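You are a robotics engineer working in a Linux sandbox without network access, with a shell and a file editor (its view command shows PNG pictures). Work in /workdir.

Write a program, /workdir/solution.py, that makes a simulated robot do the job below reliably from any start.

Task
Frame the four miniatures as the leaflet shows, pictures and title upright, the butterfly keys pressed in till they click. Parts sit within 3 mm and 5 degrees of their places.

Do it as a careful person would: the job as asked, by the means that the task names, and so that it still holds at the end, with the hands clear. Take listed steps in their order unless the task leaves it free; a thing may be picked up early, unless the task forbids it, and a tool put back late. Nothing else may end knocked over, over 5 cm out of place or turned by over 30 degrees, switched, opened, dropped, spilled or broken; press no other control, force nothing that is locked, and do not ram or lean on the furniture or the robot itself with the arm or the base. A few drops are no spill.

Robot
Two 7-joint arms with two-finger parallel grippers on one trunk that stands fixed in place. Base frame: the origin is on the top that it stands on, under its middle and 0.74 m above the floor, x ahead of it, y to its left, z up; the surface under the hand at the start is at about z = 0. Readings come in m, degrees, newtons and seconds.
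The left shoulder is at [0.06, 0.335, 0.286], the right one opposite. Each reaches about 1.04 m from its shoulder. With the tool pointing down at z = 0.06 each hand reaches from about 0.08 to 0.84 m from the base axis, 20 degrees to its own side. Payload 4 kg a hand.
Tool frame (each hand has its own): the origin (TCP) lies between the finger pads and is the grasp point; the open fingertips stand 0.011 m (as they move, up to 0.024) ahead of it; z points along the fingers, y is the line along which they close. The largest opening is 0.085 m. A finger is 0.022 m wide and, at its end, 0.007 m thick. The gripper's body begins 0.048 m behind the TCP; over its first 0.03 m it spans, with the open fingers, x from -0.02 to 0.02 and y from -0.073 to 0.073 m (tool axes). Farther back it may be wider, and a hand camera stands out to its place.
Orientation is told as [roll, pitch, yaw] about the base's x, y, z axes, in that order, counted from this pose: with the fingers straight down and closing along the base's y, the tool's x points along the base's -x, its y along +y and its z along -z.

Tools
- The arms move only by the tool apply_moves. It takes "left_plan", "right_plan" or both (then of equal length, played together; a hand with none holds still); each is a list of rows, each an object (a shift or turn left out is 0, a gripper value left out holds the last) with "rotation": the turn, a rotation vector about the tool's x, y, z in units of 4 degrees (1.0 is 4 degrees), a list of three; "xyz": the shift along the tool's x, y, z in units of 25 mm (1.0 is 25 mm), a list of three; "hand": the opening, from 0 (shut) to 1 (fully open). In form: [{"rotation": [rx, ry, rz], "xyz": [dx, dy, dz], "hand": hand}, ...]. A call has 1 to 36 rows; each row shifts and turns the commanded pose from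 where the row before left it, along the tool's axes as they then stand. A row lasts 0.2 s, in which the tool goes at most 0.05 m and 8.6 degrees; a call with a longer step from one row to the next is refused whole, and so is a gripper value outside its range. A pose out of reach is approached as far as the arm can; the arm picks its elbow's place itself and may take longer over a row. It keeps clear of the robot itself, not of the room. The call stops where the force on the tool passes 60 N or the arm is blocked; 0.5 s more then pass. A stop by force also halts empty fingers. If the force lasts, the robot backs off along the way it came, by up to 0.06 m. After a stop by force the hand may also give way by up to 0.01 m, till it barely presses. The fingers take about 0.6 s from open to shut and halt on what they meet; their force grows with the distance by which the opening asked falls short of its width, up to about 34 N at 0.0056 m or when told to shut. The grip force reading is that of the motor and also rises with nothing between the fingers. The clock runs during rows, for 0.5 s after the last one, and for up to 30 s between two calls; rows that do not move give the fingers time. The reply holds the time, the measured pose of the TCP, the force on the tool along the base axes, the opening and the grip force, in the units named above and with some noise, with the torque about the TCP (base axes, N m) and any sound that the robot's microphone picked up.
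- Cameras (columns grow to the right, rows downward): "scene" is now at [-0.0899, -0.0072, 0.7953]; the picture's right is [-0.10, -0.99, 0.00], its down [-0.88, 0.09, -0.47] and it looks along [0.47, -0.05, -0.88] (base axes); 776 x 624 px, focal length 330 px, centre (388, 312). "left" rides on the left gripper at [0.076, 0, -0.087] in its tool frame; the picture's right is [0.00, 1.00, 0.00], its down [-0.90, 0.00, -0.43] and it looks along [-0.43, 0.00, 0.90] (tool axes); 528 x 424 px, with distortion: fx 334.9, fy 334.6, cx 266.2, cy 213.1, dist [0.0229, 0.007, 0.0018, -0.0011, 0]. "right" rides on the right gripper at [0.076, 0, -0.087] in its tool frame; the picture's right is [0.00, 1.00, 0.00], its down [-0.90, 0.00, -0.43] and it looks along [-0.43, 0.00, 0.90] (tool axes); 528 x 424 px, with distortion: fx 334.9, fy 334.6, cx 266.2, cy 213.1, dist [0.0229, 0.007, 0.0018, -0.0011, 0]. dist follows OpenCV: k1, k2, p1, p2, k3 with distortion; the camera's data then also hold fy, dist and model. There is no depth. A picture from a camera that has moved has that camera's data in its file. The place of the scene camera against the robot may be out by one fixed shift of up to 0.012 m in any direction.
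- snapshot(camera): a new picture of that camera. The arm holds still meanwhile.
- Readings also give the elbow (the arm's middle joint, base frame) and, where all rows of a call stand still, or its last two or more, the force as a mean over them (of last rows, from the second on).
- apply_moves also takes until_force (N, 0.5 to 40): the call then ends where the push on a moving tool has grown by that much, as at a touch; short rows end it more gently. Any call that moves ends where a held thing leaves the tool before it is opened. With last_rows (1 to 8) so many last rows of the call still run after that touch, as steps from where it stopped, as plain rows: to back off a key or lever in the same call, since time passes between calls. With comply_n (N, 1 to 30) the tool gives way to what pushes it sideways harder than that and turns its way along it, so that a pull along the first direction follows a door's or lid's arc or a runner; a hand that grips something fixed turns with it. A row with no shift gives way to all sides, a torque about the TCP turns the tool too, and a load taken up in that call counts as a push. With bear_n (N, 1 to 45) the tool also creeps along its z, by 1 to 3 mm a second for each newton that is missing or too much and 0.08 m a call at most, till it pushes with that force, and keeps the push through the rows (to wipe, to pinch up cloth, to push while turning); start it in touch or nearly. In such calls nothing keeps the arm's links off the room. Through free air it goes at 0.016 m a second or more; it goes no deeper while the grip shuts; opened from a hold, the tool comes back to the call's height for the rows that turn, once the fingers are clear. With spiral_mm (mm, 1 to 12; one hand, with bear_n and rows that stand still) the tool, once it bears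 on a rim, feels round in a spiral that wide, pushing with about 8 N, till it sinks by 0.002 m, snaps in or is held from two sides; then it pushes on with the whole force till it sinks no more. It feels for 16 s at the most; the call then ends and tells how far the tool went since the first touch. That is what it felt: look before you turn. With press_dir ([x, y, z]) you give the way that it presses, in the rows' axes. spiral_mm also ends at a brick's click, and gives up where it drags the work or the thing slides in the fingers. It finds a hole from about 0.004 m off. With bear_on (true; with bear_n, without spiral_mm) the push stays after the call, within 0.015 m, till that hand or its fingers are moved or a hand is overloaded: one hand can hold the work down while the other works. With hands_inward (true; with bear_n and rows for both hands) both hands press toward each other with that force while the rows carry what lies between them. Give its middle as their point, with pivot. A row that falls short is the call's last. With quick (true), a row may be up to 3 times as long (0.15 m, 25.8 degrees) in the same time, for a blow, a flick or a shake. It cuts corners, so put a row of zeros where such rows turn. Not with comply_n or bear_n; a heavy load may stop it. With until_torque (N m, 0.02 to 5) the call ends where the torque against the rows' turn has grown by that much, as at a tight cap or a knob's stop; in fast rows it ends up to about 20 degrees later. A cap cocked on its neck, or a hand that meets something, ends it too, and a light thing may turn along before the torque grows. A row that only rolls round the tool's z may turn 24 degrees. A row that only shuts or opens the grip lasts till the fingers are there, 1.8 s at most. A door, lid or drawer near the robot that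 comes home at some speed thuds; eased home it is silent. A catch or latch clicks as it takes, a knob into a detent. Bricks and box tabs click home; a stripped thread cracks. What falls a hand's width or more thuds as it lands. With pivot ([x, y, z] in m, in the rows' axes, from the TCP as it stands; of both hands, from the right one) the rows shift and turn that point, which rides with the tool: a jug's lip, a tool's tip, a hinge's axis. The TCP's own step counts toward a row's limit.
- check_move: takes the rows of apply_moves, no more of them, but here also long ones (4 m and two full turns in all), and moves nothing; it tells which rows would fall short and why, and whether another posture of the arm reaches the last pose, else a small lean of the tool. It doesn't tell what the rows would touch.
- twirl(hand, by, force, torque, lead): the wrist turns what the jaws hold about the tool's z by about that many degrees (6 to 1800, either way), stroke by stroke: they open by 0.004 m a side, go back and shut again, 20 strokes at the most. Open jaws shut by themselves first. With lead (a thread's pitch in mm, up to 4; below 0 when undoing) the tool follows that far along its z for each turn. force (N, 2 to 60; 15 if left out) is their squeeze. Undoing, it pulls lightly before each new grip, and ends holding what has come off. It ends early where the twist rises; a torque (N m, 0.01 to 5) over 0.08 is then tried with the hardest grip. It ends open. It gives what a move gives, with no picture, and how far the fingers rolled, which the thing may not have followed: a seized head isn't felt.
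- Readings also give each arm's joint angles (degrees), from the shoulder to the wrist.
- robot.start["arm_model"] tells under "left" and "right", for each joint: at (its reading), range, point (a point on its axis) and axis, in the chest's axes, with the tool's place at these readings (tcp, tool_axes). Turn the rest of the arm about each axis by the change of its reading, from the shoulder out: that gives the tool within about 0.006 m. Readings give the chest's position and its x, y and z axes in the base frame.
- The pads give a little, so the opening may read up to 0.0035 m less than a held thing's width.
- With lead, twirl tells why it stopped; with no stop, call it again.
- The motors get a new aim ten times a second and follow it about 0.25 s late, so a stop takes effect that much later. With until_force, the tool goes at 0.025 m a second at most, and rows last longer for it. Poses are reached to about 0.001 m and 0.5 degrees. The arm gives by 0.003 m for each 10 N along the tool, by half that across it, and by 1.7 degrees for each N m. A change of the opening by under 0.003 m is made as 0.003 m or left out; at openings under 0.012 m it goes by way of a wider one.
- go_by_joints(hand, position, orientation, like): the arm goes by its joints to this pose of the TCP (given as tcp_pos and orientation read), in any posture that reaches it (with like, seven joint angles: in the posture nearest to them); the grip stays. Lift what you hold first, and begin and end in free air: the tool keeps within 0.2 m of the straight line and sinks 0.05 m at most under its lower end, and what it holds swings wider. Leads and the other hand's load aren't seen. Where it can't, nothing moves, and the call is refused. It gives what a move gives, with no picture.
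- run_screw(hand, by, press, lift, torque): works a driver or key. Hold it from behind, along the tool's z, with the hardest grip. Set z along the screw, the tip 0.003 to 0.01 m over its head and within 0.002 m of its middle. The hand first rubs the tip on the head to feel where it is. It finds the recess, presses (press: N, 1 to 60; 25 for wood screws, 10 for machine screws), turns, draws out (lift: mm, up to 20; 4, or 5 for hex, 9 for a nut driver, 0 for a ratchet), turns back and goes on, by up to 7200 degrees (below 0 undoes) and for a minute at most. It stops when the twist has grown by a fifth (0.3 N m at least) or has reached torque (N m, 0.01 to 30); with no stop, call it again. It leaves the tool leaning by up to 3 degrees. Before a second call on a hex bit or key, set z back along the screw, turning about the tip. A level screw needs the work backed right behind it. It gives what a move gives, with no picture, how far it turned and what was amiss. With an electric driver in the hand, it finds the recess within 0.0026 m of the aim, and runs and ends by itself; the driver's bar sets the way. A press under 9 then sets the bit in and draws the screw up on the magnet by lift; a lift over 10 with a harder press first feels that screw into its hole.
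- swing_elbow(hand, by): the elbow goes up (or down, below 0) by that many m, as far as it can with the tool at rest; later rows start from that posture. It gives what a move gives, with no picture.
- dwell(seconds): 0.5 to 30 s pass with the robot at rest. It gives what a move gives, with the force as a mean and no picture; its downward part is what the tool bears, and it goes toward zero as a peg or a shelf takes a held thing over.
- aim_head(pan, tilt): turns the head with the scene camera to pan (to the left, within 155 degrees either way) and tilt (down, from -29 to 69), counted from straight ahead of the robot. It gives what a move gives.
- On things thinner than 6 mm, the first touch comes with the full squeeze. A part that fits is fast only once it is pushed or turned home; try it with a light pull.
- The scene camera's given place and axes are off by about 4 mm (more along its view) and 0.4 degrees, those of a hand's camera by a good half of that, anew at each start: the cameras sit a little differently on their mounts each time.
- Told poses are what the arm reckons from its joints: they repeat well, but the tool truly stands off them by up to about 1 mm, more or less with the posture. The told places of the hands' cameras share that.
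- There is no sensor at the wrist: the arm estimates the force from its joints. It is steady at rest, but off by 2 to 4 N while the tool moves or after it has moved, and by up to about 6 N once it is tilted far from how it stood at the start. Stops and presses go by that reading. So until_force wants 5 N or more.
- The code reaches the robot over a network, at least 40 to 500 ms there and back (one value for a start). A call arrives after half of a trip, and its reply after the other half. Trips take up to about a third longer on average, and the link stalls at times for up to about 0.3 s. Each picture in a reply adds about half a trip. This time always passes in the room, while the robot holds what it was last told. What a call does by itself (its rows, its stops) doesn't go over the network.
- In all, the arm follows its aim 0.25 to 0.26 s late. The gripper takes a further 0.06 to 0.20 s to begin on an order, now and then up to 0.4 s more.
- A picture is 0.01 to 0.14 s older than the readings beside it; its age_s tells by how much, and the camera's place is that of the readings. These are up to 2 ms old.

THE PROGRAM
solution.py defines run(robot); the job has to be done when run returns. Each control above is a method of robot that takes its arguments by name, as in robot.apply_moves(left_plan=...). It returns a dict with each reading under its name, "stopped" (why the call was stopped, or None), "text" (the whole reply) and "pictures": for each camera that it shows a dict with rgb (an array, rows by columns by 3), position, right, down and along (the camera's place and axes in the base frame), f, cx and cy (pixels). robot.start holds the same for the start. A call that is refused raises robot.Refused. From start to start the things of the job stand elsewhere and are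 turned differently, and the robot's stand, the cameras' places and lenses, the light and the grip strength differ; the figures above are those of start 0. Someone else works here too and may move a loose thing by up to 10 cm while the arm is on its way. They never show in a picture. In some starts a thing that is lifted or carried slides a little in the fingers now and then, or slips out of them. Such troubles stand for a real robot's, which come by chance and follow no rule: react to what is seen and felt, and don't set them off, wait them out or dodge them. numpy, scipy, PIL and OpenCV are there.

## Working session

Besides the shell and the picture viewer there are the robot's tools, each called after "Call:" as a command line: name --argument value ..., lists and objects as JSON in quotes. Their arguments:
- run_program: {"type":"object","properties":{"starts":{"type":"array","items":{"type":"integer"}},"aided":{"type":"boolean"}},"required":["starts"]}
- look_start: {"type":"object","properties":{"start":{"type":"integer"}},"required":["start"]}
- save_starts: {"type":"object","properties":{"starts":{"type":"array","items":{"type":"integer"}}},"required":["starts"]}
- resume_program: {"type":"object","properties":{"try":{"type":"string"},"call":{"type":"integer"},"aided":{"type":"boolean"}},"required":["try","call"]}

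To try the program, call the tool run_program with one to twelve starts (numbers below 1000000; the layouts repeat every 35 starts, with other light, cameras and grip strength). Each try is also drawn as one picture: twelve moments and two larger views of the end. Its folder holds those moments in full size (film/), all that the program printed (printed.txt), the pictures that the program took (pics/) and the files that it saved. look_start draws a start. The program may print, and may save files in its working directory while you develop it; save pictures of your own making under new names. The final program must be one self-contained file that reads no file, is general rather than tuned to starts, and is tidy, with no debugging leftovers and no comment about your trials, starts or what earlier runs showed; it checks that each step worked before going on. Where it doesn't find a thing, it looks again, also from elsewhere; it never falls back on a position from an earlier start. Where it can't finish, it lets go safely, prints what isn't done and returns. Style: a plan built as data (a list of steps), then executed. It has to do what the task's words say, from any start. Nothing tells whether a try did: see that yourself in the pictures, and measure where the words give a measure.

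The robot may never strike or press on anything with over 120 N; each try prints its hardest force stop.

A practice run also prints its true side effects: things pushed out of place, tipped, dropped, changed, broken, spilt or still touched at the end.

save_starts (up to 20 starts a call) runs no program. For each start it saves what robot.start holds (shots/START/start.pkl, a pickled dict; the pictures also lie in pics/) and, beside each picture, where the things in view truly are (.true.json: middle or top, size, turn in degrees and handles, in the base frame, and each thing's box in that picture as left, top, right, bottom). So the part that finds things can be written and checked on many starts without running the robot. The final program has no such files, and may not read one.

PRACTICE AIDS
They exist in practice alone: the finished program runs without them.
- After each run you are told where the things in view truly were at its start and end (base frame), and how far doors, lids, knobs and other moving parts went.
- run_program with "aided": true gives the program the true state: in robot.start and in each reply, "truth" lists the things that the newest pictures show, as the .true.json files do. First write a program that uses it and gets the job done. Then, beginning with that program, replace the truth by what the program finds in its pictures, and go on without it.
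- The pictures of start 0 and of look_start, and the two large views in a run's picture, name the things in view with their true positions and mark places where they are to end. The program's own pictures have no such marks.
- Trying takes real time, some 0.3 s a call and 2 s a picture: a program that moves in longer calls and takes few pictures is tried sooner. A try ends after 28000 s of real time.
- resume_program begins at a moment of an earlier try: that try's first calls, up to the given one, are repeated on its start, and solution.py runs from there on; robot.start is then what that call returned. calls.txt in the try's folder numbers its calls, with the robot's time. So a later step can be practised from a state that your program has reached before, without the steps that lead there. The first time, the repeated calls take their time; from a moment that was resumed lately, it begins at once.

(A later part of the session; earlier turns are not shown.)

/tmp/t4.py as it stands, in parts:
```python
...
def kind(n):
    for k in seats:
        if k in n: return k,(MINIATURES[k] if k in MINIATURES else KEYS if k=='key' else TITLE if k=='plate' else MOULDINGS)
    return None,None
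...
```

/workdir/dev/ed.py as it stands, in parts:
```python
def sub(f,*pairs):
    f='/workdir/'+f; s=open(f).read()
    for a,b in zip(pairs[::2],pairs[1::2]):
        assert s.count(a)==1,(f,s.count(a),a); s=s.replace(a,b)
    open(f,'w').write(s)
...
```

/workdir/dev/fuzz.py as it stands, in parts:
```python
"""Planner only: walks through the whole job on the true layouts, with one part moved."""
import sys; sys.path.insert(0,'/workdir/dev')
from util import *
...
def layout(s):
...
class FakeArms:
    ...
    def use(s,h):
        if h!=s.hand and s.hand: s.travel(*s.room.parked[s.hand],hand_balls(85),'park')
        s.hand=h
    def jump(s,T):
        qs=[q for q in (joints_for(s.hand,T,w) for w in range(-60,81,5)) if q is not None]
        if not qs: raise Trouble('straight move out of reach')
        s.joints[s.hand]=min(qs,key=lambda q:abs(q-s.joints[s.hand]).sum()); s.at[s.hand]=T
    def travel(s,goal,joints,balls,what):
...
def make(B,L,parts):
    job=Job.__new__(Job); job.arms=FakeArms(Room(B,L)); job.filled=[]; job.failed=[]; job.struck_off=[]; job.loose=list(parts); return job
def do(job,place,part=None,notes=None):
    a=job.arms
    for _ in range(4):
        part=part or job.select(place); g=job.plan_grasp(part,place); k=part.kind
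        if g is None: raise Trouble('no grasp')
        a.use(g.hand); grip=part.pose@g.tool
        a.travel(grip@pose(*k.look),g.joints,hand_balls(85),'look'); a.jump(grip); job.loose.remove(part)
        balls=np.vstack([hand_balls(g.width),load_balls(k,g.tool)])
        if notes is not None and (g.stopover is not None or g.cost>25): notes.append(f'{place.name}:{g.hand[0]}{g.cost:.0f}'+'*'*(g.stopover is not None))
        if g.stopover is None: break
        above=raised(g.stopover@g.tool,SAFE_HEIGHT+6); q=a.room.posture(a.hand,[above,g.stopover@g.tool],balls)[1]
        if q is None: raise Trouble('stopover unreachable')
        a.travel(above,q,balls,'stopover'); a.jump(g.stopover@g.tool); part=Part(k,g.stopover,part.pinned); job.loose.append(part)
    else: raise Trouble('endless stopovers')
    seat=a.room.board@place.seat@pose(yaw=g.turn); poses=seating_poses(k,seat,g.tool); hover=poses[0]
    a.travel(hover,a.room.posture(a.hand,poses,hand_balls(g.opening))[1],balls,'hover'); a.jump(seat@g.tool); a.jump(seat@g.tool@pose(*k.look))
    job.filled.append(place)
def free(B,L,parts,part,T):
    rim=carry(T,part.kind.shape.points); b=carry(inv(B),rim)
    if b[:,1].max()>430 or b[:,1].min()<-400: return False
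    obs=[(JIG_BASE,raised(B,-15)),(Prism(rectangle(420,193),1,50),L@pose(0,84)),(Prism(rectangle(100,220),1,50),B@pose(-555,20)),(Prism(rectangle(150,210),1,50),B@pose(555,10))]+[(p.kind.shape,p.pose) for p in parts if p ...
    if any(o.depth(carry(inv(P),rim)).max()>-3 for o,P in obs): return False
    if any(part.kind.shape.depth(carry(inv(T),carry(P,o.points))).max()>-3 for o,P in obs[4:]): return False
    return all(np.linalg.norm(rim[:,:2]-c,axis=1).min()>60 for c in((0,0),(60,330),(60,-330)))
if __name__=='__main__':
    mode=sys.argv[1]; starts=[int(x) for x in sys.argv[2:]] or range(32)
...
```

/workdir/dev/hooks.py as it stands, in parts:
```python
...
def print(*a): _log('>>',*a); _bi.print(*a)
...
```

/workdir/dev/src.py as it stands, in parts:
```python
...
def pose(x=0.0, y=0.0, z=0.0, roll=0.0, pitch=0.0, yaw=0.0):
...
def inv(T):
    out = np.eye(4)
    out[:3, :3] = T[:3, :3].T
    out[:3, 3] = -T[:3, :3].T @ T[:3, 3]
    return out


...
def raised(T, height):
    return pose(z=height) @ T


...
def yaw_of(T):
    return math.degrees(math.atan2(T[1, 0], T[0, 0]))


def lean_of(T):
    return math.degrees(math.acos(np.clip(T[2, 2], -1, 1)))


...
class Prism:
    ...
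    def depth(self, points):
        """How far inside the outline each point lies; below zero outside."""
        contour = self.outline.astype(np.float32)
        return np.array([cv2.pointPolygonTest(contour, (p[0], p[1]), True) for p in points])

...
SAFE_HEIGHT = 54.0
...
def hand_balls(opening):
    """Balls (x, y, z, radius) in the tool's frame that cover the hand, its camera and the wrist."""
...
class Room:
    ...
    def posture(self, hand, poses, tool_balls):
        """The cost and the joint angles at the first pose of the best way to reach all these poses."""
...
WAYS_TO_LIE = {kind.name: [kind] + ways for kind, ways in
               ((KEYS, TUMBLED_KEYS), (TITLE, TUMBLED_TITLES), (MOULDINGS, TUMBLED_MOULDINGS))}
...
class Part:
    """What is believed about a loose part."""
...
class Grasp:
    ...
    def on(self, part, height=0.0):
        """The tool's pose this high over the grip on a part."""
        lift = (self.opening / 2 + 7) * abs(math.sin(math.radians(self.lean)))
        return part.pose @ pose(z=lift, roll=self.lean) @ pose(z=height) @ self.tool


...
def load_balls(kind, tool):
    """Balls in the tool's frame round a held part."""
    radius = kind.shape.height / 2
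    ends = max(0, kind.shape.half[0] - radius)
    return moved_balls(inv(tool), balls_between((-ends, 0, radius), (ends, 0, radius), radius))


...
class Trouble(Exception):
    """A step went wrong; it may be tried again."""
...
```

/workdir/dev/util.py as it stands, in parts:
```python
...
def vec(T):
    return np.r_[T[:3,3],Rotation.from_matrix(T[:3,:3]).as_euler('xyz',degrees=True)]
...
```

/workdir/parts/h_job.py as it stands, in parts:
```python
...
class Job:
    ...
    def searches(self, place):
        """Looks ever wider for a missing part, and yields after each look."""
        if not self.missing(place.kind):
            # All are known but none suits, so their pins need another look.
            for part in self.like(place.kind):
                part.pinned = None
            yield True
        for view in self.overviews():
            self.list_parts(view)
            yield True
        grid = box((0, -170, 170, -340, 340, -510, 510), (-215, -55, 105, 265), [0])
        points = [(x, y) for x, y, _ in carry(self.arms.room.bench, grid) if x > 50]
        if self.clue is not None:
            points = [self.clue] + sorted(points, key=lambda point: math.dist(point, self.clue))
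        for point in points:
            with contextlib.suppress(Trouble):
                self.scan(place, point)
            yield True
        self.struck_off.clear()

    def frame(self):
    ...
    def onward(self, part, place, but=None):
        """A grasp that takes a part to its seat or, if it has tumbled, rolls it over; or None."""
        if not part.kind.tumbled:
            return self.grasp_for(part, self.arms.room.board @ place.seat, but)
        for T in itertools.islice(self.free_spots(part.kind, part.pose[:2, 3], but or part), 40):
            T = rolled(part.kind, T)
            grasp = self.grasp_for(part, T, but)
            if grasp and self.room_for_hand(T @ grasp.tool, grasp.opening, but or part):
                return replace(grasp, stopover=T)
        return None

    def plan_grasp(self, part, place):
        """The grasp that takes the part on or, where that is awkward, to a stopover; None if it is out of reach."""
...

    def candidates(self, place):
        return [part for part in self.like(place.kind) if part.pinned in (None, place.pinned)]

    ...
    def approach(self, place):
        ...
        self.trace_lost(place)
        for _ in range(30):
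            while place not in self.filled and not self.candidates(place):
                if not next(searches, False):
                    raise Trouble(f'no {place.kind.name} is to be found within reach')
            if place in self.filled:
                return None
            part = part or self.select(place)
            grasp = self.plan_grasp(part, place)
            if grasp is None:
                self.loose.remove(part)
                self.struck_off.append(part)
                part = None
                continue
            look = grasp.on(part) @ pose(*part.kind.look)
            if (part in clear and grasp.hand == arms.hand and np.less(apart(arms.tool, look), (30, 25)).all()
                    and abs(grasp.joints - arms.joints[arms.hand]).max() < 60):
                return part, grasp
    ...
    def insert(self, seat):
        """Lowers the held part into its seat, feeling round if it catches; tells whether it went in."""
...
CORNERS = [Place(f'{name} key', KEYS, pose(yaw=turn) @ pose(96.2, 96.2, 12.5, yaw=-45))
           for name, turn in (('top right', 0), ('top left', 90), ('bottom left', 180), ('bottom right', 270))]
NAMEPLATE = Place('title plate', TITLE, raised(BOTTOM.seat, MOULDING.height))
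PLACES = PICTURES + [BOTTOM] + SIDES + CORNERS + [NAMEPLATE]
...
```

```bash
cd /workdir && python3 - <<'E'
import sys; sys.path.insert(0,'/workdir/dev')
from ed import sub
sub('parts/h_job.py',
"""        self.struck_off.clear()
""","""        self.struck_off, self.failed = [], []
""",
"""    def candidates(self, place):""","""    def setbacks(self, part):
        \"\"\"How often a grip has gone wrong where this part seems to lie.\"\"\"
        return sum(part.kind.shape.depth([(inv(part.pose) @ T)[:3, 3]])[0] > -15 for T in self.failed)

    def candidates(self, place):""",
"""            grasp = self.plan_grasp(part, place)
            if grasp is None:""","""            grasp = self.plan_grasp(part, place) if self.setbacks(part) < 3 else None
            if grasp is None:""")
E
python3 dev/build.py; cat >> dev/fuzz.py <<'E'
E
cat > /tmp/tumble.py <<'E'
"""Planner only: tumbled keys/plates dropped between their start and their seat."""
import sys; sys.path.insert(0,'/workdir/dev')
from fuzz import *
from multiprocessing import Pool
def one(s):
    rng=random.Random(s); out=[]; n=0; t0=time.time(); worst=0
    for rep in range(6):
        B,L,parts=layout(s)
        place=rng.choice(CORNERS+CORNERS+[NAMEPLATE]*3)
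        job=make(B,L,parts); job.filled=PLACES[:PLACES.index(place)]
        for f in job.filled:
            c=job.candidates(f)
            if c: job.loose.remove(rng.choice(c))
        c=job.candidates(place)
        if not c: continue
        part=rng.choice(c)
        for _ in range(50):
            p=part.pose[:2,3]+((B@place.seat)[:2,3]-part.pose[:2,3])*rng.random()+(rng.gauss(0,25),rng.gauss(0,25)); T=pose(*p,yaw=rng.uniform(0,360))
            if free(B,L,job.loose,part,T): break
        else: continue
        ways=WAYS_TO_LIE[place.kind.name]; part.pose=T; part.kind=rng.choice(ways[1:]); n+=1; story=[]; a=job.arms; rolls=0
        try:
            for _ in range(8):
                t=time.time(); g=job.plan_grasp(part,place); k=part.kind; worst=max(worst,time.time()-t)
                if g is None: raise Trouble('no grasp')
                a.use(g.hand); grip=g.on(part); a.travel(grip@pose(*k.look),g.joints,hand_balls(85),'look'); a.jump(grip); job.loose.remove(part)
                balls=np.vstack([hand_balls(g.width),load_balls(k,g.tool)])
                if g.stopover is None: break
                above=raised(g.stopover@g.tool,SAFE_HEIGHT+6); q=a.room.posture(a.hand,[above,g.stopover@g.tool],balls)[1]
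                if q is None: raise Trouble('stopover unreachable')
                a.travel(above,q,balls,'stopover'); a.jump(g.stopover@g.tool)
                if lean_of(g.stopover)>5:
                    rolls+=1; k=ways[0] if rolls==3 else rng.choice(ways[1:3]); story.append('r%.0f'%g.cost)
                else: story.append('m%.0f'%g.cost)
                part=Part(k,pose(*g.stopover[:2,3],yaw=yaw_of(g.stopover))); job.loose.append(part)
            else: raise Trouble('endless')
            if sum(x[0]=='m' for x in story)>1: out.append((vec(inv(B)@T)[[0,1,5]].round().tolist(),story))
        except Trouble as e: out.append(('!!',place.name,part.kind.shape.height,vec(inv(B)@T)[[0,1,5]].round().tolist(),story,str(e)))
    return s,n,round(worst,1),out
if __name__=='__main__':
    with Pool(2) as P:
        for r in P.imap(one,range(32)): print(*r,flush=True)
E
time OMP_NUM_THREADS=1 timeout 570 python3 /tmp/tumble.py
```

```text
1785 lines
0 6 3.1 [([29.0, -160.0, -180.0], ['r18', 'm25', 'r19', 'm17', 'r18'])]
1 6 2.1 [('!!', 'bottom left key', 12.4, [-119.0, -140.0, 6.0], ['r21'], 'no way: stopover'), ('!!', 'top right key', 12.4, [-78.0, -232.0, 149.0], ['m15'], 'no way: stopover'), ([61.0, -164.0, 171.0], ['r18', 'm18', 'r18', 'm17', 'r18'])]
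2 6 2.8 [('!!', 'bottom left key', 22, [-125.0, -155.0, -71.0], [], 'stopover unreachable')]
3 6 0.8 []
4 6 0.7 [('!!', 'bottom right key', 13, [-90.0, -150.0, 152.0], [], 'no way: stopover')]
5 6 0.2 []
6 6 2.1 [('!!', 'bottom right key', 13, [-93.0, -164.0, 42.0], ['r20'], 'no way: stopover'), ('!!', 'bottom right key', 12.4, [-51.0, -244.0, 125.0], ['m17'], 'no way: stopover'), ('!!', 'bottom right key', 13, [-75.0, -180.0, -10.0], ['r20'], 'no way: stopover')]
7 6 2.0 [('!!', 'bottom right key', 12.4, [-75.0, -246.0, 145.0], ['m19'], 'no way: stopover'), ('!!', 'bottom left key', 12.4, [-74.0, -208.0, 29.0], ['r20'], 'no way: stopover')]
8 6 2.2 [('!!', 'bottom right key', 13, [82.0, -174.0, -117.0], ['m8'], 'no way: stopover')]
9 6 3.7 [('!!', 'top left key', 13, [-40.0, -149.0, 56.0], [], 'no way: stopover')]
10 6 1.8 [([-389.0, -75.0, 154.0], ['m9', 'r20', 'm9', 'r20', 'm9', 'r20'])]
11 6 0.3 [('!!', 'bottom right key', 13, [-126.0, -188.0, -36.0], ['r24', 'r21'], 'no way: stopover')]
12 6 2.9 [([-187.0, -132.0, 30.0], ['r22', 'm13', 'r24', 'm12', 'r24'])]
13 6 1.0 [('!!', 'top right key', 13, [-63.0, -163.0, 154.0], [], 'no way: stopover'), ([214.0, 49.0, 136.0], ['m8', 'r17', 'r16', 'r16', 'm9'])]
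14 6 2.2 [([160.0, -121.0, 124.0], ['m8', 'r18', 'm6', 'r18', 'm6', 'r18']), ('!!', 'top right key', 13, [-67.0, -150.0, 156.0], [], 'no way: stopover'), ('!!', 'top left key', 12.4, [-6.0, -160.0, -36.0], ['m12'], 'no way: stopover')]
15 6 6.6 [('!!', 'bottom right key', 13, [-2.0, -195.0, 82.0], [], 'no way: stopover'), ([-195.0, -83.0, 136.0], ['m8', 'r22', 'm9', 'r22', 'm9', 'r22']), ([-115.0, -144.0, 47.0], ['r29', 'm31', 'r23', 'm14', 'r24'])]
16 6 2.6 [([40.0, -205.0, -128.0], ['r18', 'm9', 'r16', 'm9', 'r16'])]
17 6 0.4 []
18 6 1.0 [('!!', 'title plate', 18, [66.0, -179.0, 162.0], [], 'no way: stopover'), ([121.0, -175.0, -98.0], ['m15', 'r19', 'r19', 'm11', 'r19'])]
19 6 0.2 []
20 6 0.6 []
21 6 0.7 []
22 6 4.6 [([-75.0, -148.0, 9.0], ['m15', 'r22', 'm28', 'r22', 'm28', 'r22']), ([-157.0, -95.0, 143.0], ['m24', 'r22', 'm28', 'r22', 'm28', 'r22'])]
23 6 0.2 [('!!', 'top right key', 12.4, [-55.0, -183.0, 74.0], ['r26'], 'no way: stopover')]
24 6 14.4 [('!!', 'bottom left key', 13, [-165.0, -149.0, 63.0], ['r23', 'r21'], 'no way: stopover'), ([-28.0, -204.0, -99.0], ['m27', 'r18', 'm18', 'r22', 'r19'])]
25 6 2.4 []
26 6 0.6 [('!!', 'bottom right key', 12.4, [-43.0, -159.0, 32.0], ['m8'], 'no way: stopover')]
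27 6 0.4 [('!!', 'top right key', 13, [-132.0, -154.0, -110.0], [], 'no way: stopover')]
28 6 0.9 []
29 6 2.1 [([43.0, -162.0, 33.0], ['r19', 'm18', 'r18', 'm17', 'r18']), ('!!', 'title plate', 18, [32.0, -159.0, -173.0], [], 'no way: stopover')]
30 6 1.1 []
31 6 0.4 [('!!', 'bottom right key', 13, [73.0, -155.0, 112.0], [], 'no way: stopover')]
real	2m38.726s
user	5m3.503s
sys	0m0.201s
```

```bash
cd /workdir; ls; ls dev runs; wc -l parts/*.py; cat /tmp/tumble.py
```

```text
dev
parts
pics
runs
shots
solution.py
start0
dev:
build.py
ed.py
final_v1.py
fuzz.py
hooks.py
kin0.py
lib0.py
lib1.py
mont.py
ortho0.py
parts_v1
parts_v2
res007.py
show.sh
smoke.py
src.py
util.py
x_lean.py
x_mould.py
x_roll.py
x_survey.py

runs:
002_start1
003_start0
004_start0
005_start0
006_start13
007_start0
008_start0
008_start1
008_start4
009_start0
010_start1
010_start2
010_start3
010_start4
010_start5
010_start6
010_start7
010_start8
011_start1
011_start10
011_start11
011_start12
011_start3
011_start4
011_start6
011_start9
012_start0
012_start11
012_start13
012_start14
012_start15
012_start16
012_start17
012_start18
012_start19
012_start2
012_start5
012_start7
013_start11
013_start13
013_start14
013_start15
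013_start16
013_start17
013_start18
013_start19
014_start11
014_start13
014_start14
014_start15
014_start16
014_start17
014_start18
014_start19
015_start11
015_start13
015_start14
015_start15
015_start16
015_start17
015_start18
015_start19
016_start16
016_start17
016_start19
016_start3
016_start8
016_start9
017_start16
017_start18
017_start19
017_start3
017_start8
017_start9
018_start17
018_start46
018_start47
018_start50
018_start8
018_start9
019_start70
019_start71
019_start72
019_start73
019_start74
019_start75
019_start76
019_start77
019_start78
019_start79
019_start80
019_start81
020_start107
020_start108
020_start73
020_start80
020_start82
020_start83
020_start84
020_start85
020_start86
020_start87
020_start88
020_start89
021_start105
021_start106
021_start109
021_start110
021_start111
021_start112
021_start113
021_start114
021_start115
021_start116
021_start73
021_start88
022_start109
022_start117
022_start118
022_start119
022_start120
022_start121
022_start122
022_start123
023_start20
023_start21
023_start22
023_start23
023_start24
023_start25
023_start26
023_start27
023_start28
023_start29
023_start30
023_start31
025_start13
025_start16
025_start20
025_start21
025_start26
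025_start31
025_start56
025_start91
026_start126
026_start161
026_start21
026_start55
026_start56
026_start57
026_start58
026_start59
026_start60
026_start65
026_start66
026_start91
029_start12
029_start21
029_start3
029_start91
   89 parts/a_geometry.py
  123 parts/b_shapes.py
  219 parts/c_vision.py
  230 parts/d_arms.py
  169 parts/e_kinds.py
  183 parts/f_motion.py
  177 parts/g_telling.py
  595 parts/h_job.py
 1785 total
"""Planner only: tumbled keys/plates dropped between their start and their seat."""
import sys; sys.path.insert(0,'/workdir/dev')
from fuzz import *
from multiprocessing import Pool
def one(s):
    rng=random.Random(s); out=[]; n=0; t0=time.time(); worst=0
    for rep in range(6):
        B,L,parts=layout(s)
        place=rng.choice(CORNERS+CORNERS+[NAMEPLATE]*3)
        job=make(B,L,parts); job.filled=PLACES[:PLACES.index(place)]
        for f in job.filled:
            c=job.candidates(f)
            if c: job.loose.remove(rng.choice(c))
        c=job.candidates(place)
        if not c: continue
        part=rng.choice(c)
        for _ in range(50):
            p=part.pose[:2,3]+((B@place.seat)[:2,3]-part.pose[:2,3])*rng.random()+(rng.gauss(0,25),rng.gauss(0,25)); T=pose(*p,yaw=rng.uniform(0,360))
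            if free(B,L,job.loose,part,T): break
        else: continue
        ways=WAYS_TO_LIE[place.kind.name]; part.pose=T; part.kind=rng.choice(ways[1:]); n+=1; story=[]; a=job.arms; rolls=0
        try:
            for _ in range(8):
                t=time.time(); g=job.plan_grasp(part,place); k=part.kind; worst=max(worst,time.time()-t)
                if g is None: raise Trouble('no grasp')
                a.use(g.hand); grip=g.on(part); a.travel(grip@pose(*k.look),g.joints,hand_balls(85),'look'); a.jump(grip); job.loose.remove(part)
                balls=np.vstack([hand_balls(g.width),load_balls(k,g.tool)])
                if g.stopover is None: break
                above=raised(g.stopover@g.tool,SAFE_HEIGHT+6); q=a.room.posture(a.hand,[above,g.stopover@g.tool],balls)[1]
                if q is None: raise Trouble('stopover unreachable')
                a.travel(above,q,balls,'stopover'); a.jump(g.stopover@g.tool)
                if lean_of(g.stopover)>5:
                    rolls+=1; k=ways[0] if rolls==3 else rng.choice(ways[1:3]); story.append('r%.0f'%g.cost)
                else: story.append('m%.0f'%g.cost)
                part=Part(k,pose(*g.stopover[:2,3],yaw=yaw_of(g.stopover))); job.loose.append(part)
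            else: raise Trouble('endless')
            if sum(x[0]=='m' for x in story)>1: out.append((vec(inv(B)@T)[[0,1,5]].round().tolist(),story))
        except Trouble as e: out.append(('!!',place.name,part.kind.shape.height,vec(inv(B)@T)[[0,1,5]].round().tolist(),story,str(e)))
    return s,n,round(worst,1),out
if __name__=='__main__':
    with Pool(2) as P:
        for r in P.imap(one,range(32)): print(*r,flush=True)
```

```bash
cd /workdir; cat parts/h_job.py
```

```text
# ---------------------------------------------------------------- the job

@dataclass(eq=False)
class Place:
    """One part's place in the finished frame."""
    name: str
    kind: Kind
    seat: np.ndarray    # in the board's frame
    pinned: bool = False


class Job:
    def __init__(self, robot):
        self.robot, self.arms = robot, Arms(robot)
        self.board = {}             # its pose as each hand's camera measures it
        self.scene_shift = pose()   # corrects the scene camera's told place
        self.loose = []             # the parts that lie about
        self.struck_off = []        # parts taken off that list; nothing is laid down where they were
        self.filled = []            # the places that have their part
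        self.failed = []            # tool poses at which a grip went wrong
        self.clue = None            # where a part was last expected in vain
        self.upset = set()          # names of the kinds of which one may have tumbled
        self.roll_axis = (1, 0, 0)  # a tumbled key or plate is always rolled the same way round

    # ---- the bench

    def scene_view(self):
        picture = self.robot.snapshot(camera='scene')['pictures']['scene']
        return View(picture, self.scene_shift @ told_pose(picture))

    @staticmethod
    def find_leaflet(view, bench):
        """The score and the pose of the leaflet's foot, sought behind the frame."""
        return sweep(view, LEAFLET_FOOT, 'paper', bench @ pose(y=240), (150, 90), 3, range(-20, 21, 2))[0]

    def find_frame(self):
        """Finds the frame and the leaflet, which stands at its top, roughly; parks the arms."""
        arms, view = self.arms, self.scene_view()
        [(back_score, back)] = sweep(view, BOARD, 'black', pose(400), (250, 400), 4, range(0, 90, 5))
        sides = quarter_turns(refine([view], BOARD, back, rings=()).pose)
        leaflet_score, leaflet, bench = max(((*self.find_leaflet(view, T), T) for T in sides), key=lambda side: side[0])
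        arms.room = Room(raised(bench, BOARD.height), leaflet)
        arms.room.mind(arms.joints)
        for hand in HANDS:
            arms.use(hand)
            arms.park()
            arms.room.mind(arms.joints)
        if back_score < 1.0 or leaflet_score < 0.6:
            raise Trouble('the frame back or the leaflet does not show well')

    def calibrate(self, hand):
        """Finds how the hand's camera really sits, and the board's pose, from two opposite views of the pegs."""
        arms, rough = self.arms, self.arms.room.board
        arms.use(hand)
        pairs = [[rough @ pose(yaw=yaw + turn) @ pose(-25, 0, 175, pitch=tilt) @ DOWN for turn in (0, 180)]
                 for tilt in (0, 10) for yaw in (0, 90, 180, 270)]

        def effort(pair):
            (first, a), (second, b) = (arms.room.posture(hand, [T], arms.balls) for T in pair)
            if a is None or b is None:
                return math.inf
            return (first + second + (abs(a - arms.joints[hand]).max() + abs(a - b).max()) / 100
                    + 20 * sum(np.allclose(T, F) for T in pair for F in self.failed))

        views, tools = [], []
        for T in min(pairs, key=effort):
            self.failed.append(T)
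            arms.travel(T)
            views.append(arms.look())
            tools.append(arms.tool)
        arms.camera[hand], self.board[hand] = solve_camera(views, tools, rough)
        self.failed.clear()
        if len(self.board) == 1:
            self.scene_shift = pose(*(self.board[hand][:2, 3] - rough[:2, 3]))
            arms.room.board, arms.room.leaflet = self.board[hand], self.scene_shift @ arms.room.leaflet

    def overviews(self):
        """Yields pictures of the bench: the scene camera's, then the parked hands' of what the arms hide from it."""
        self.arms.park()
        view, room = self.scene_view(), self.arms.room
        _, room.leaflet = self.find_leaflet(view, room.bench)
        yield view
        for hand in sorted(HANDS, key=lambda hand: -SIDE[hand] * room.board[1, 3]):
            self.arms.use(hand)
            self.arms.open_wide()
            self.arms.travel(*room.parked[hand])
            yield self.arms.look()

    def like(self, kind):
        return [part for part in self.loose if part.kind.name == kind.name]

    def missing(self, kind):
        return max(0, sum(place.kind is kind and place not in self.filled for place in PLACES) - len(self.like(kind)))

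    def list_parts(self, view):
        """Adds the missing parts that show in an overview to the list of loose parts."""
        room = self.arms.room
        view.hide(carry(room.bench, JIG_BASE.corners), 1)
        view.hide(carry(room.leaflet, LEAFLET), 1)
        view.hide(MAST_FOOT, 1)
        for part in self.loose + self.struck_off:
            view.hide(carry(part.pose, part.kind.shape.corners), 1)
        for kind, step, turn, least in SURVEY:
            for score, T in sweep(view, kind.shape, kind.colour, room.bench @ pose(y=25), (500, 340), step,
                                  range(0, kind.period, turn), self.missing(kind)) if self.missing(kind) else ():
                if score > least:
                    self.loose.append(Part(kind, refine([view], kind.shape, T, (4, 4, 0.05, 0.02, 0.02, 15), ()).pose))
                    view.hide(carry(T, kind.shape.corners), 1)

    def survey(self):
        for view in self.overviews():
            self.list_parts(view)
            if not any(self.missing(place.kind) for place in PLACES):
                return

    def ways_to_lie(self, kind):
        return WAYS_TO_LIE.get(kind.name, [kind]) if kind.name in self.upset else [kind]

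    def remember(self, view, kind, sighting):
        """Puts a part that a hand's camera has seen on the list, in place of older notes of it."""
        part = Part(kind, sighting.pose)
        self.struck_off = [old for old in self.struck_off if math.dist(old.pose[:2, 3], part.pose[:2, 3]) > 40]
        for old in self.like(kind):
            distance = math.dist(old.pose[:2, 3], part.pose[:2, 3])
            if distance < 20:
                self.loose.remove(old)
                part.pinned = old.pinned
            if distance < 3 and old.sure:
                part.kind, part.sure = old.kind, True
        if sighting.seen > 0.75:
            part.pinned = has_pins(view, part.pose) if kind is MOULDINGS else None
            part.pose = upright(view, kind, part.pose)
        if part.kind in TUMBLED_KEYS + TUMBLED_TITLES and part.pose[:3, 0] @ self.roll_axis < 0:
            part.pose = part.pose @ pose(yaw=180)
        self.loose.append(part)
        return part

    def inspect(self, sought):
        """Renews the list of loose parts from a hand's picture; returns those like `sought` that show well."""
        view, centre = self.arms.look(), sought.pose[:2, 3].copy()
        for part in self.loose:
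            near = math.dist(part.pose[:2, 3], centre) < part.kind.shape.radius + 80
            if near and part is not sought and not part.askew:
                sighting = refine([view], part.kind.shape, part.pose, rings=(3,))
                if sighting.support > 0.6 and sighting.seen > 0.4:
                    part.pose = sighting.pose
        self.struck_off.append(sought)
        found = spot([view], self.ways_to_lie(sought.kind), centre, 125, self.frame(), guesses=[sought.pose])
        parts = [(self.remember(view, kind, sighting), sighting) for kind, sighting in found]
        self.loose = [part for part in self.loose if part is not sought]
        return [part for part, sighting in parts if sighting.seen > 0.75]

    def scan(self, place, centre):
        """Looks round a point for a place's part, however it lies; tells whether one turned up."""
        kind, known = place.kind, len(self.loose) + len(self.filled)
        self.upset.add(kind.name)
        views = self.arms.survey_from((*centre, 10), 110 + kind.shape.radius / 2)
        if self.sits(views, place):
            self.filled.append(place)
        seated = [carry(self.arms.room.board @ p.seat, kind.shape.corners) for p in self.filled if p.kind is kind]
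        for found in spot(views, self.ways_to_lie(kind), centre, 100, self.frame(), self.obstacles(), seated=seated):
            self.remember(views[0], *found)
        return len(self.loose) + len(self.filled) > known

    def trace_lost(self, place):
        """Looks where a part was dropped or disturbed."""
        clues = [part.pose[:2, 3] for part in self.loose if part.lost]
        self.loose = [part for part in self.loose if not part.lost]
        for self.clue in clues:
            if self.scan(place, self.clue):
                return

    def searches(self, place):
        """Looks ever wider for a missing part, and yields after each look."""
        if not self.missing(place.kind):
            # All are known but none suits, so their pins need another look.
            for part in self.like(place.kind):
                part.pinned = None
            yield True
        for view in self.overviews():
            self.list_parts(view)
            yield True
        grid = box((0, -170, 170, -340, 340, -510, 510), (-215, -55, 105, 265), [0])
        points = [(x, y) for x, y, _ in carry(self.arms.room.bench, grid) if x > 50]
        if self.clue is not None:
            points = [self.clue] + sorted(points, key=lambda point: math.dist(point, self.clue))
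        for point in points:
            with contextlib.suppress(Trouble):
                self.scan(place, point)
            yield True
        self.struck_off, self.failed = [], []

    def frame(self):
        """The jig and the frame as it now stands, as (prism, pose)."""
        room = self.arms.room
        return ([(prism, room.bench) for prism in (JIG_BASE, JIG_RIM, BOARD)]
                + [(place.kind.shape, room.board @ place.seat) for place in self.filled])

    def obstacles(self, but=None):
        return self.frame() + [(part.kind.shape, part.pose) for part in self.loose if part is not but]

    def free_spots(self, kind, near, but=None):
        """Poses in which a part can lie on the bench with room for the fingers, the roomy and near ones first."""
        bench, radius = self.arms.room.bench, kind.shape.radius
        obstacles = self.obstacles(but) + [(part.kind.shape, part.pose) for part in self.struck_off]
        outline = kind.shape.points[::max(1, len(kind.shape.points) // 24)]
        step, turn = (20, 30) if radius > 100 else (40, 90)
        grid = carry(bench, box(range(-400, 401, step), range(-175, 175, 45), [0]))
        tight = []
        for point, yaw in itertools.product(sorted(grid[:, :2], key=lambda point: math.dist(point, near)),
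                                            range(0, 360, turn)):
            T = pose(*point, yaw=yaw)
            rim = carry(T, outline)
            if rim[:, 0].min() > 150 and np.all(abs(carry(inv(bench), rim)[:, :2]) < (440, 190)):
                room = min((-prism.depth(carry(inv(P), rim)).max() for prism, P in obstacles
                            if math.dist(point, P[:2, 3]) < prism.radius + radius + 40), default=40)
                if room >= 40:
                    yield T
                elif room > 18:
                    tight.append(T)
        yield from tight

    def room_for_hand(self, T, opening, but):
        """Whether a hand that leans low over the bench at pose T is clear of all that lies there."""
        balls = moved_balls(T, hand_balls(opening))
        balls = balls[balls[:, 2] - balls[:, 3] < 42]
        x, y, _ = carry(inv(self.arms.room.bench), balls[:, :3]).T
        return (abs(x).max() < 440 and y.max() < 215
                and all((prism.depth(carry(inv(P), balls[:, :3])) < -balls[:, 3]).all()
                        for prism, P in self.obstacles(but)))

    # ---- taking a part

    def grasp_for(self, part, seat, but=None, anyhow=False):
        options = grips(part, self.obstacles(but or part), self.failed, anyhow)
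        return choose_grasp(self.arms.room, part, options, seat, self.arms.joints, self.arms.hand)

    def onward(self, part, place, but=None):
        """A grasp that takes a part to its seat or, if it has tumbled, rolls it over; or None."""
        if not part.kind.tumbled:
            return self.grasp_for(part, self.arms.room.board @ place.seat, but)
        for T in itertools.islice(self.free_spots(part.kind, part.pose[:2, 3], but or part), 40):
            T = rolled(part.kind, T)
            grasp = self.grasp_for(part, T, but)
            if grasp and self.room_for_hand(T @ grasp.tool, grasp.opening, but or part):
                return replace(grasp, stopover=T)
        return None

    def plan_grasp(self, part, place):
        """The grasp that takes the part on or, where that is awkward, to a stopover; None if it is out of reach."""
        grasp = None if part.askew else self.onward(part, place)
        if not grasp or grasp.cost > 22 + 12 * part.kind.tumbled:
            for T in itertools.islice(self.free_spots(part.kind, part.pose[:2, 3], part), 0, 120, 3):
                first = self.grasp_for(part, T, anyhow=True)
                if first and grasp and first.cost + 8 > grasp.cost:
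                    break
                then = first and self.onward(Part(part.kind, T @ pose(yaw=first.turn)), place, part)
                if then and (not grasp or then.cost + 8 < grasp.cost):
                    return replace(first, stopover=T @ pose(yaw=first.turn))
        return grasp

    def setbacks(self, part):
        """How often a grip has gone wrong where this part seems to lie."""
        return sum(part.kind.shape.depth([(inv(part.pose) @ T)[:3, 3]])[0] > -15 for T in self.failed)

    def candidates(self, place):
        return [part for part in self.like(place.kind) if part.pinned in (None, place.pinned)]

    def select(self, place):
        """The loose part that suits this place best, with an eye on the places still to fill."""
        parts = self.candidates(place)
        urgent = [part for part in parts if part.askew or part.kind.tumbled or part.pinned]
        if urgent or len(parts) == 1:
            return (urgent or parts)[-1]
        places = [place] + [p for p in PLACES if p is not place and p not in self.filled
                            and (p.kind, p.pinned) == (place.kind, place.pinned)]
        grasps = [[self.onward(part, p) for part in parts] for p in places[:len(parts)]]
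        return parts[linear_sum_assignment([[grasp.cost if grasp else 60 for grasp in row] for row in grasps])[1][0]]

    def approach(self, place):
        """Brings a hand over a part for this place and looks at it; returns the part and the grasp.

        Returns None if the part turns out to sit in its place."""
        arms, searches, part, clear = self.arms, self.searches(place), None, []
        self.trace_lost(place)
        for _ in range(30):
            while place not in self.filled and not self.candidates(place):
                if not next(searches, False):
                    raise Trouble(f'no {place.kind.name} is to be found within reach')
            if place in self.filled:
                return None
            part = part or self.select(place)
            grasp = self.plan_grasp(part, place) if self.setbacks(part) < 3 else None
            if grasp is None:
                self.loose.remove(part)
                self.struck_off.append(part)
                part = None
                continue
            look = grasp.on(part) @ pose(*part.kind.look)
            if (part in clear and grasp.hand == arms.hand and np.less(apart(arms.tool, look), (30, 25)).all()
                    and abs(grasp.joints - arms.joints[arms.hand]).max() < 60):
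                return part, grasp
            arms.use(grasp.hand)
            arms.open_wide()
            self.failed.append(grasp.on(part))
            arms.travel(look, grasp.joints)
            self.failed.pop()
            if part.askew:
                return part, grasp
            expected, clear = part.pose[:2, 3], self.inspect(part)
            near = [p for p in self.candidates(place) if math.dist(p.pose[:2, 3], expected) < 130]
            part = min(near, key=lambda p: math.dist(p.pose[:2, 3], expected), default=None)
            if not clear:
                self.clue = expected
        raise Trouble(f'no {place.kind.name} could be made out from near')

    def check_before_grip(self, part):
        """Measures the part once more from just above it."""
        view, sigma = self.arms.look(), (3, 3, 0.3, 1, 1, 3) if part.askew else LYING
        fits = [(way, refine([view], way.shape, part.pose, sigma)) for way in self.ways_to_lie(part.kind)]
        found = distinct((way, sighting) for way, sighting in fits
                         if sighting.support > (0.45 if way.shape is PLATE else 0.55)
                         and right_face(view, way, sighting) and np.less(apart(sighting.pose, part.pose), (4, 8)).all())
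        if not found:
            part.lost = part.askew
            raise Trouble(f'the {part.kind.name} is no longer where it was')
        kind, part.pose = found[0][0], found[0][1].pose
        if kind is not part.kind and not part.sure:
            part.kind, part.sure = kind, True
            raise Trouble(f'the {kind.name} lies on another face than it seemed')

    def pick(self, part, grasp):
        """Grips the part and lifts it."""
        arms, kind, over = self.arms, part.kind, functools.partial(grasp.on, part)
        self.failed.append(over(0))
        if apart(arms.tool, over(0))[1] > 25:
            arms.travel(over(100), arms.room.posture(arms.hand, [over(100), over(0)], arms.balls)[1])
        arms.move(over(kind.shape.height + 14), opening=grasp.opening)
        self.check_before_grip(part)
        arms.feel(over(kind.shape.height + 4), over(0))
        part.lost = True
        if math.dist(arms.tool[:3, 3], over(0)[:3, 3]) > 2:
            raise Trouble(f'the fingers met something beside the {kind.name}')
        arms.set_fingers(0)
        if not -3.5 < arms.opening - grasp.width < 2 + abs(grasp.lean) / 5:
            arms.set_fingers(grasp.opening)
            raise Trouble(f'the fingers did not close on the {kind.name}')
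        self.failed.pop()
        self.loose.remove(part)
        error = inv(over(0)) @ arms.tool
        arms.load = (kind, grasp.tool @ pose(error[0, 3], 0, error[2, 3], pitch=turn_between(pose(), error)[1]))
        arms.width, arms.heard, self.clue = min(arms.opening, grasp.width), '', None
        arms.rise()

    def let_go(self, away):
        """Opens the fingers a little and draws them back in this direction."""
        arms = self.arms
        arms.load = None
        arms.set_fingers(arms.width + 5)
        arms.move(*(pose(*np.multiply(away, distance)) @ arms.aim for distance in (12, 35)), stride=12)

    def lay_down(self, spots):
        """Lays the held part on the bench, in the first of these poses that the hand can reach."""
        arms, (kind, held) = self.arms, self.arms.load
        for T in spots:
            above = raised(T @ held, SAFE_HEIGHT + 6)
            joints = arms.room.posture(arms.hand, [above, T @ held], arms.balls)[1]
            if joints is not None:
                arms.travel(above, joints)
                arms.move(raised(T @ held, 30))
                arms.feel(raised(T @ held, -8), force=6)
                doubtful = abs(arms.tool[2, 3] - (T @ held)[2, 3]) > 5
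                self.loose.append(Part(kind, pose(*T[:2, 3], yaw=yaw_of(T)), lost=doubtful))
                self.roll_axis = T[:3, 0]
                return self.let_go(-arms.tool[:3, 2])
        raise Trouble(f'there is no room to lay the {kind.name} down')

    # ---- putting it in

    def landmarks(self, place, mouldings=False):
        """The bare pegs, and if wanted the other mouldings, as shapes with their poses on the board."""
        sides = [p for p in self.filled + [place] * mouldings if p.kind is MOULDINGS]
        return ([(PEG, T) for T in PEGS if all(math.dist(T[:2, 3], side.seat[:2, 3]) > 55 for side in sides)]
                + [(MOULDING_TOP, side.seat) for side in sides if mouldings and side is not place])

    def target(self, place):
        """What is measured to find a place, as a shape in the frame of its seat."""
        if place.kind is KEYS:
            return RECESS
        if place.kind is TITLE:
            marks = [(MOULDING_TOP, BOTTOM.seat)] + [(pin, BOTTOM.seat @ T) for pin, T in PINS]
        else:
            marks = self.landmarks(place)
        return Group((shape, inv(place.seat) @ T) for shape, T in marks)

    def measure(self, place):
        """Measures the held part and its seat in one picture; returns the seat."""
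        arms, (kind, held) = self.arms, self.arms.load
        view = arms.look()
        part = held_pose(view, kind, arms.tool @ inv(held), arms.tool)
        if part.support < 0.45 or apart(part.pose, arms.tool @ inv(held))[1] > 12:
            raise Trouble(f'the {kind.name} is not square in the fingers')
        arms.load = (kind, inv(part.pose) @ arms.tool)
        view.hide(carry(part.pose, kind.shape.corners))
        sigma = (3, 3, 0.05, 0.02, 0.02, 0.1) if kind is KEYS else (3, 3, 0.3, 0.1, 0.1, 1)
        seat = refine([view], self.target(place), self.board[arms.hand] @ place.seat, sigma, (2, 4))
        if seat.support < 0.4:
            raise Trouble(f'the place of the {place.name} cannot be made out')
        return seat.pose

    def insert(self, seat):
        """Lowers the held part into its seat, feeling round if it catches; tells whether it went in."""
        arms, (kind, held) = self.arms, self.arms.load

        def standing():
            return carry(inv(seat) @ arms.tool @ inv(held), (0, 0, 0))[2] - kind.stop

        aside = pose(y=-2.5) if kind is MOULDINGS else pose()
        arms.move(raised(seat @ aside @ held, min(kind.hover[2], kind.entry + 20)))
        arms.feel(raised(seat @ aside @ held, kind.entry + 4), raised(seat @ held, kind.entry + 3),
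                  raised(seat @ held, kind.stop or -6))
        if 1.7 < standing() < kind.entry + 5:
            arms.bear(15, spiral_mm=4)
        if kind is TITLE and standing() < 3.5:
            arms.feel(raised(arms.aim, -10), force=15)
        return standing() < (2.4 if kind.shape is MINIATURE else 3.5)

    def sits(self, views, place):
        """Whether the pictures show the place's part within 3 mm and 5 degrees of its seat, the right way up."""
        kind, board = place.kind, self.board[self.arms.hand]
        marks = refine(views, Group(self.landmarks(place, mouldings=True)), board, (3, 3, 0.3, 0.1, 0.1, 0.7), (2, 4))
        seat = (marks.pose if marks.support > 0.45 else board) @ place.seat
        found = refine(views, kind.shape, raised(seat, 0.5), (3, 3, 0.5, 0.2, 0.2, 3))
        error = inv(seat) @ upright(views[0], kind, found.pose)
        shift, turn = math.hypot(*error[:2, 3]), apart(error, pose())[1]
        if kind.shape is MINIATURE:
            # Down in its pocket it has less play than this, and none of the black back shows within its outline.
            if shift > 2.2 or turn > 1.3 or colour_share(views[0], MINIATURE, 'black', found.pose) > 0.06:
                return False
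        return found.seen > 0.7 and genuine(views[0], kind, found, 0.55) and max(shift, error[2, 3]) < 3 and turn < 5

    def take(self, place):
        """Gets a part for the place into a hand so that it can be fitted; returns the grasp, or None if it sits."""
        for _ in range(8):
            plan = self.approach(place)
            if plan is None:
                return None
            part, grasp = plan
            self.pick(part, grasp)
            if grasp.stopover is None:
                return grasp
            self.lay_down([grasp.stopover])
        raise Trouble(f'the {place.kind.name} cannot be gripped so that it reaches its place')

    def fit(self, place):
        """Takes a part to its place in the frame and sees that it sits there."""
        arms, kind, grasp = self.arms, place.kind, self.take(place)
        if grasp is None:
            return
        turn = pose(yaw=grasp.turn)
        poses = seating_poses(kind, self.board[arms.hand] @ place.seat @ turn, grasp.tool)
        joints = arms.room.posture(arms.hand, poses, hand_balls(grasp.opening))[1]
        for _ in range(2):
            arms.travel(poses[0], joints)
            seat = self.measure(place) @ turn
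            if self.insert(seat):
                break
        else:
            raise Trouble(f'the {kind.name} does not go in')
        self.loose.append(Part(kind, seat, lost=True))
        self.let_go((0, 0, 1))
        arms.move(poses[2], opening=FULL_OPENING)
        if not self.sits([arms.look()], place):
            raise Trouble(f'the {kind.name} does not sit in its place')
        self.loose.pop()
        self.filled.append(place)

    def press(self, place):
        """Presses a key in with the shut fingers, harder and harder, till it clicks."""
        arms = self.arms
        if place not in self.filled:
            self.fit(place)
        if 'snap' not in arms.heard:
            tops = {hand: self.board[hand] @ raised(place.seat, KEY.height + fingertip(0)) for hand in HANDS}
            pushes = [(hand, tops[hand] @ pose(yaw=spin) @ DOWN) for hand in HANDS for spin in (90, 270, 0, 180)]
            options = [(hand, [raised(T, 22), T], 0) for hand, T in pushes]
            hand, (above, T), joints = arms.easiest(options, hand_balls(0))
            arms.use(hand)
            arms.set_fingers(0)
            arms.travel(above, joints)
            for force in (22, 38):
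                if 'snap' not in arms.heard:
                    arms.feel(raised(T, -32), force=force)
            if 'snap' not in arms.heard:
                arms.bear(45)
            arms.move(above)
        if 'snap' not in arms.heard:
            self.upset.add(KEYS.name)
            self.filled.remove(place)
            self.loose.append(Part(TUMBLED_KEYS[0], raised(self.board[arms.hand] @ place.seat, 1)))
            raise Trouble('the key does not click; it has to come out again')

    def review(self):
        """Looks over the frame, from nearer where a part does not show well; what has come loose is fitted anew."""
        arms, amiss = self.arms, []
        for place in PLACES:
            if place not in self.filled:
                self.fit(place)
        views = arms.survey_from(arms.room.board[:3, 3] + (0, 0, 15), 190)
        for place in PLACES:
            if not any(self.sits([view], place) for view in views):
                seat = arms.room.board @ place.seat
                views = arms.survey_from(seat[:3, 3], 110 + place.kind.shape.radius / 2) + views[:2]
                if not any(self.sits([view], place) for view in views[:2]):
                    amiss.append(place)
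        for place in amiss:
            if place in PICTURES + [NAMEPLATE]:
                self.filled.remove(place)
                self.loose.append(Part(place.kind, arms.room.board @ place.seat, lost=True))
        if amiss:
            raise Trouble('not seen in place: ' + ', '.join(place.name for place in amiss))

    # ---- carrying out the plan

    def free_hand(self):
        """Gets the working hand empty and into free air after something went wrong."""
        arms = self.arms
        self.loose, arms.fallen = self.loose + arms.fallen, []
        if arms.load:
            self.lay_down(self.free_spots(arms.load[0], arms.tool[:2, 3]))
        if arms.hand:
            arms.rise()

    def attempt(self, step):
        """Carries out a step, trying again after trouble; tells whether it got done."""
        for _ in range(step.tries):
            try:
                self.free_hand()
                step.action(self, *step.arguments)
                return True
            except (Trouble, self.robot.Refused, ValueError, cv2.error) as trouble:
                print(f'{step.title}: {trouble}')
        return False

    def stand_clear(self):
        self.free_hand()
        self.arms.park()


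@dataclass(frozen=True)
class Step:
    title: str
    action: object
    arguments: tuple = ()
    tries: int = 3


BOTTOM = Place('pinned moulding', MOULDINGS, pose(0, -96), pinned=True)
PICTURES = [Place(MINIATURES[colour].name, MINIATURES[colour], pose(x, y))
            for colour, x, y in (('green', -36, 36), ('yellow', 36, 36), ('red', -36, -36), ('blue', 36, -36))]
SIDES = [Place(f'{name} moulding', MOULDINGS, pose(yaw=turn) @ BOTTOM.seat)
         for name, turn in (('right', 90), ('top', 180), ('left', 270))]
CORNERS = [Place(f'{name} key', KEYS, pose(yaw=turn) @ pose(96.2, 96.2, 12.5, yaw=-45))
           for name, turn in (('top right', 0), ('top left', 90), ('bottom left', 180), ('bottom right', 270))]
NAMEPLATE = Place('title plate', TITLE, raised(BOTTOM.seat, MOULDING.height))
PLACES = PICTURES + [BOTTOM] + SIDES + CORNERS + [NAMEPLATE]


def fitting(place):
    return Step(f'fit the {place.name}', Job.fit, (place,), tries=8)


def pressing(place):
    return Step(f'press the {place.name}', Job.press, (place,), tries=6)


PLAN = [
    Step('find the frame', Job.find_frame),
    *(Step(f'set up the {hand} camera', Job.calibrate, (hand,)) for hand in HANDS),
    Step('find the parts', Job.survey),
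    *(fitting(place) for place in PICTURES + [BOTTOM] + SIDES),
    *(step for place in CORNERS for step in (fitting(place), pressing(place))),
    fitting(NAMEPLATE),
    Step('look over the frame', Job.review, tries=6),
]


def run(robot):
    job, left = Job(robot), list(PLAN)
    try:
        while left and job.attempt(left[0]):
            left.pop(0)
    finally:
        job.attempt(Step('stand clear', Job.stand_clear))
        print('Not done: ' + '; '.join(step.title for step in left) if left else 'The miniatures are framed.')
```

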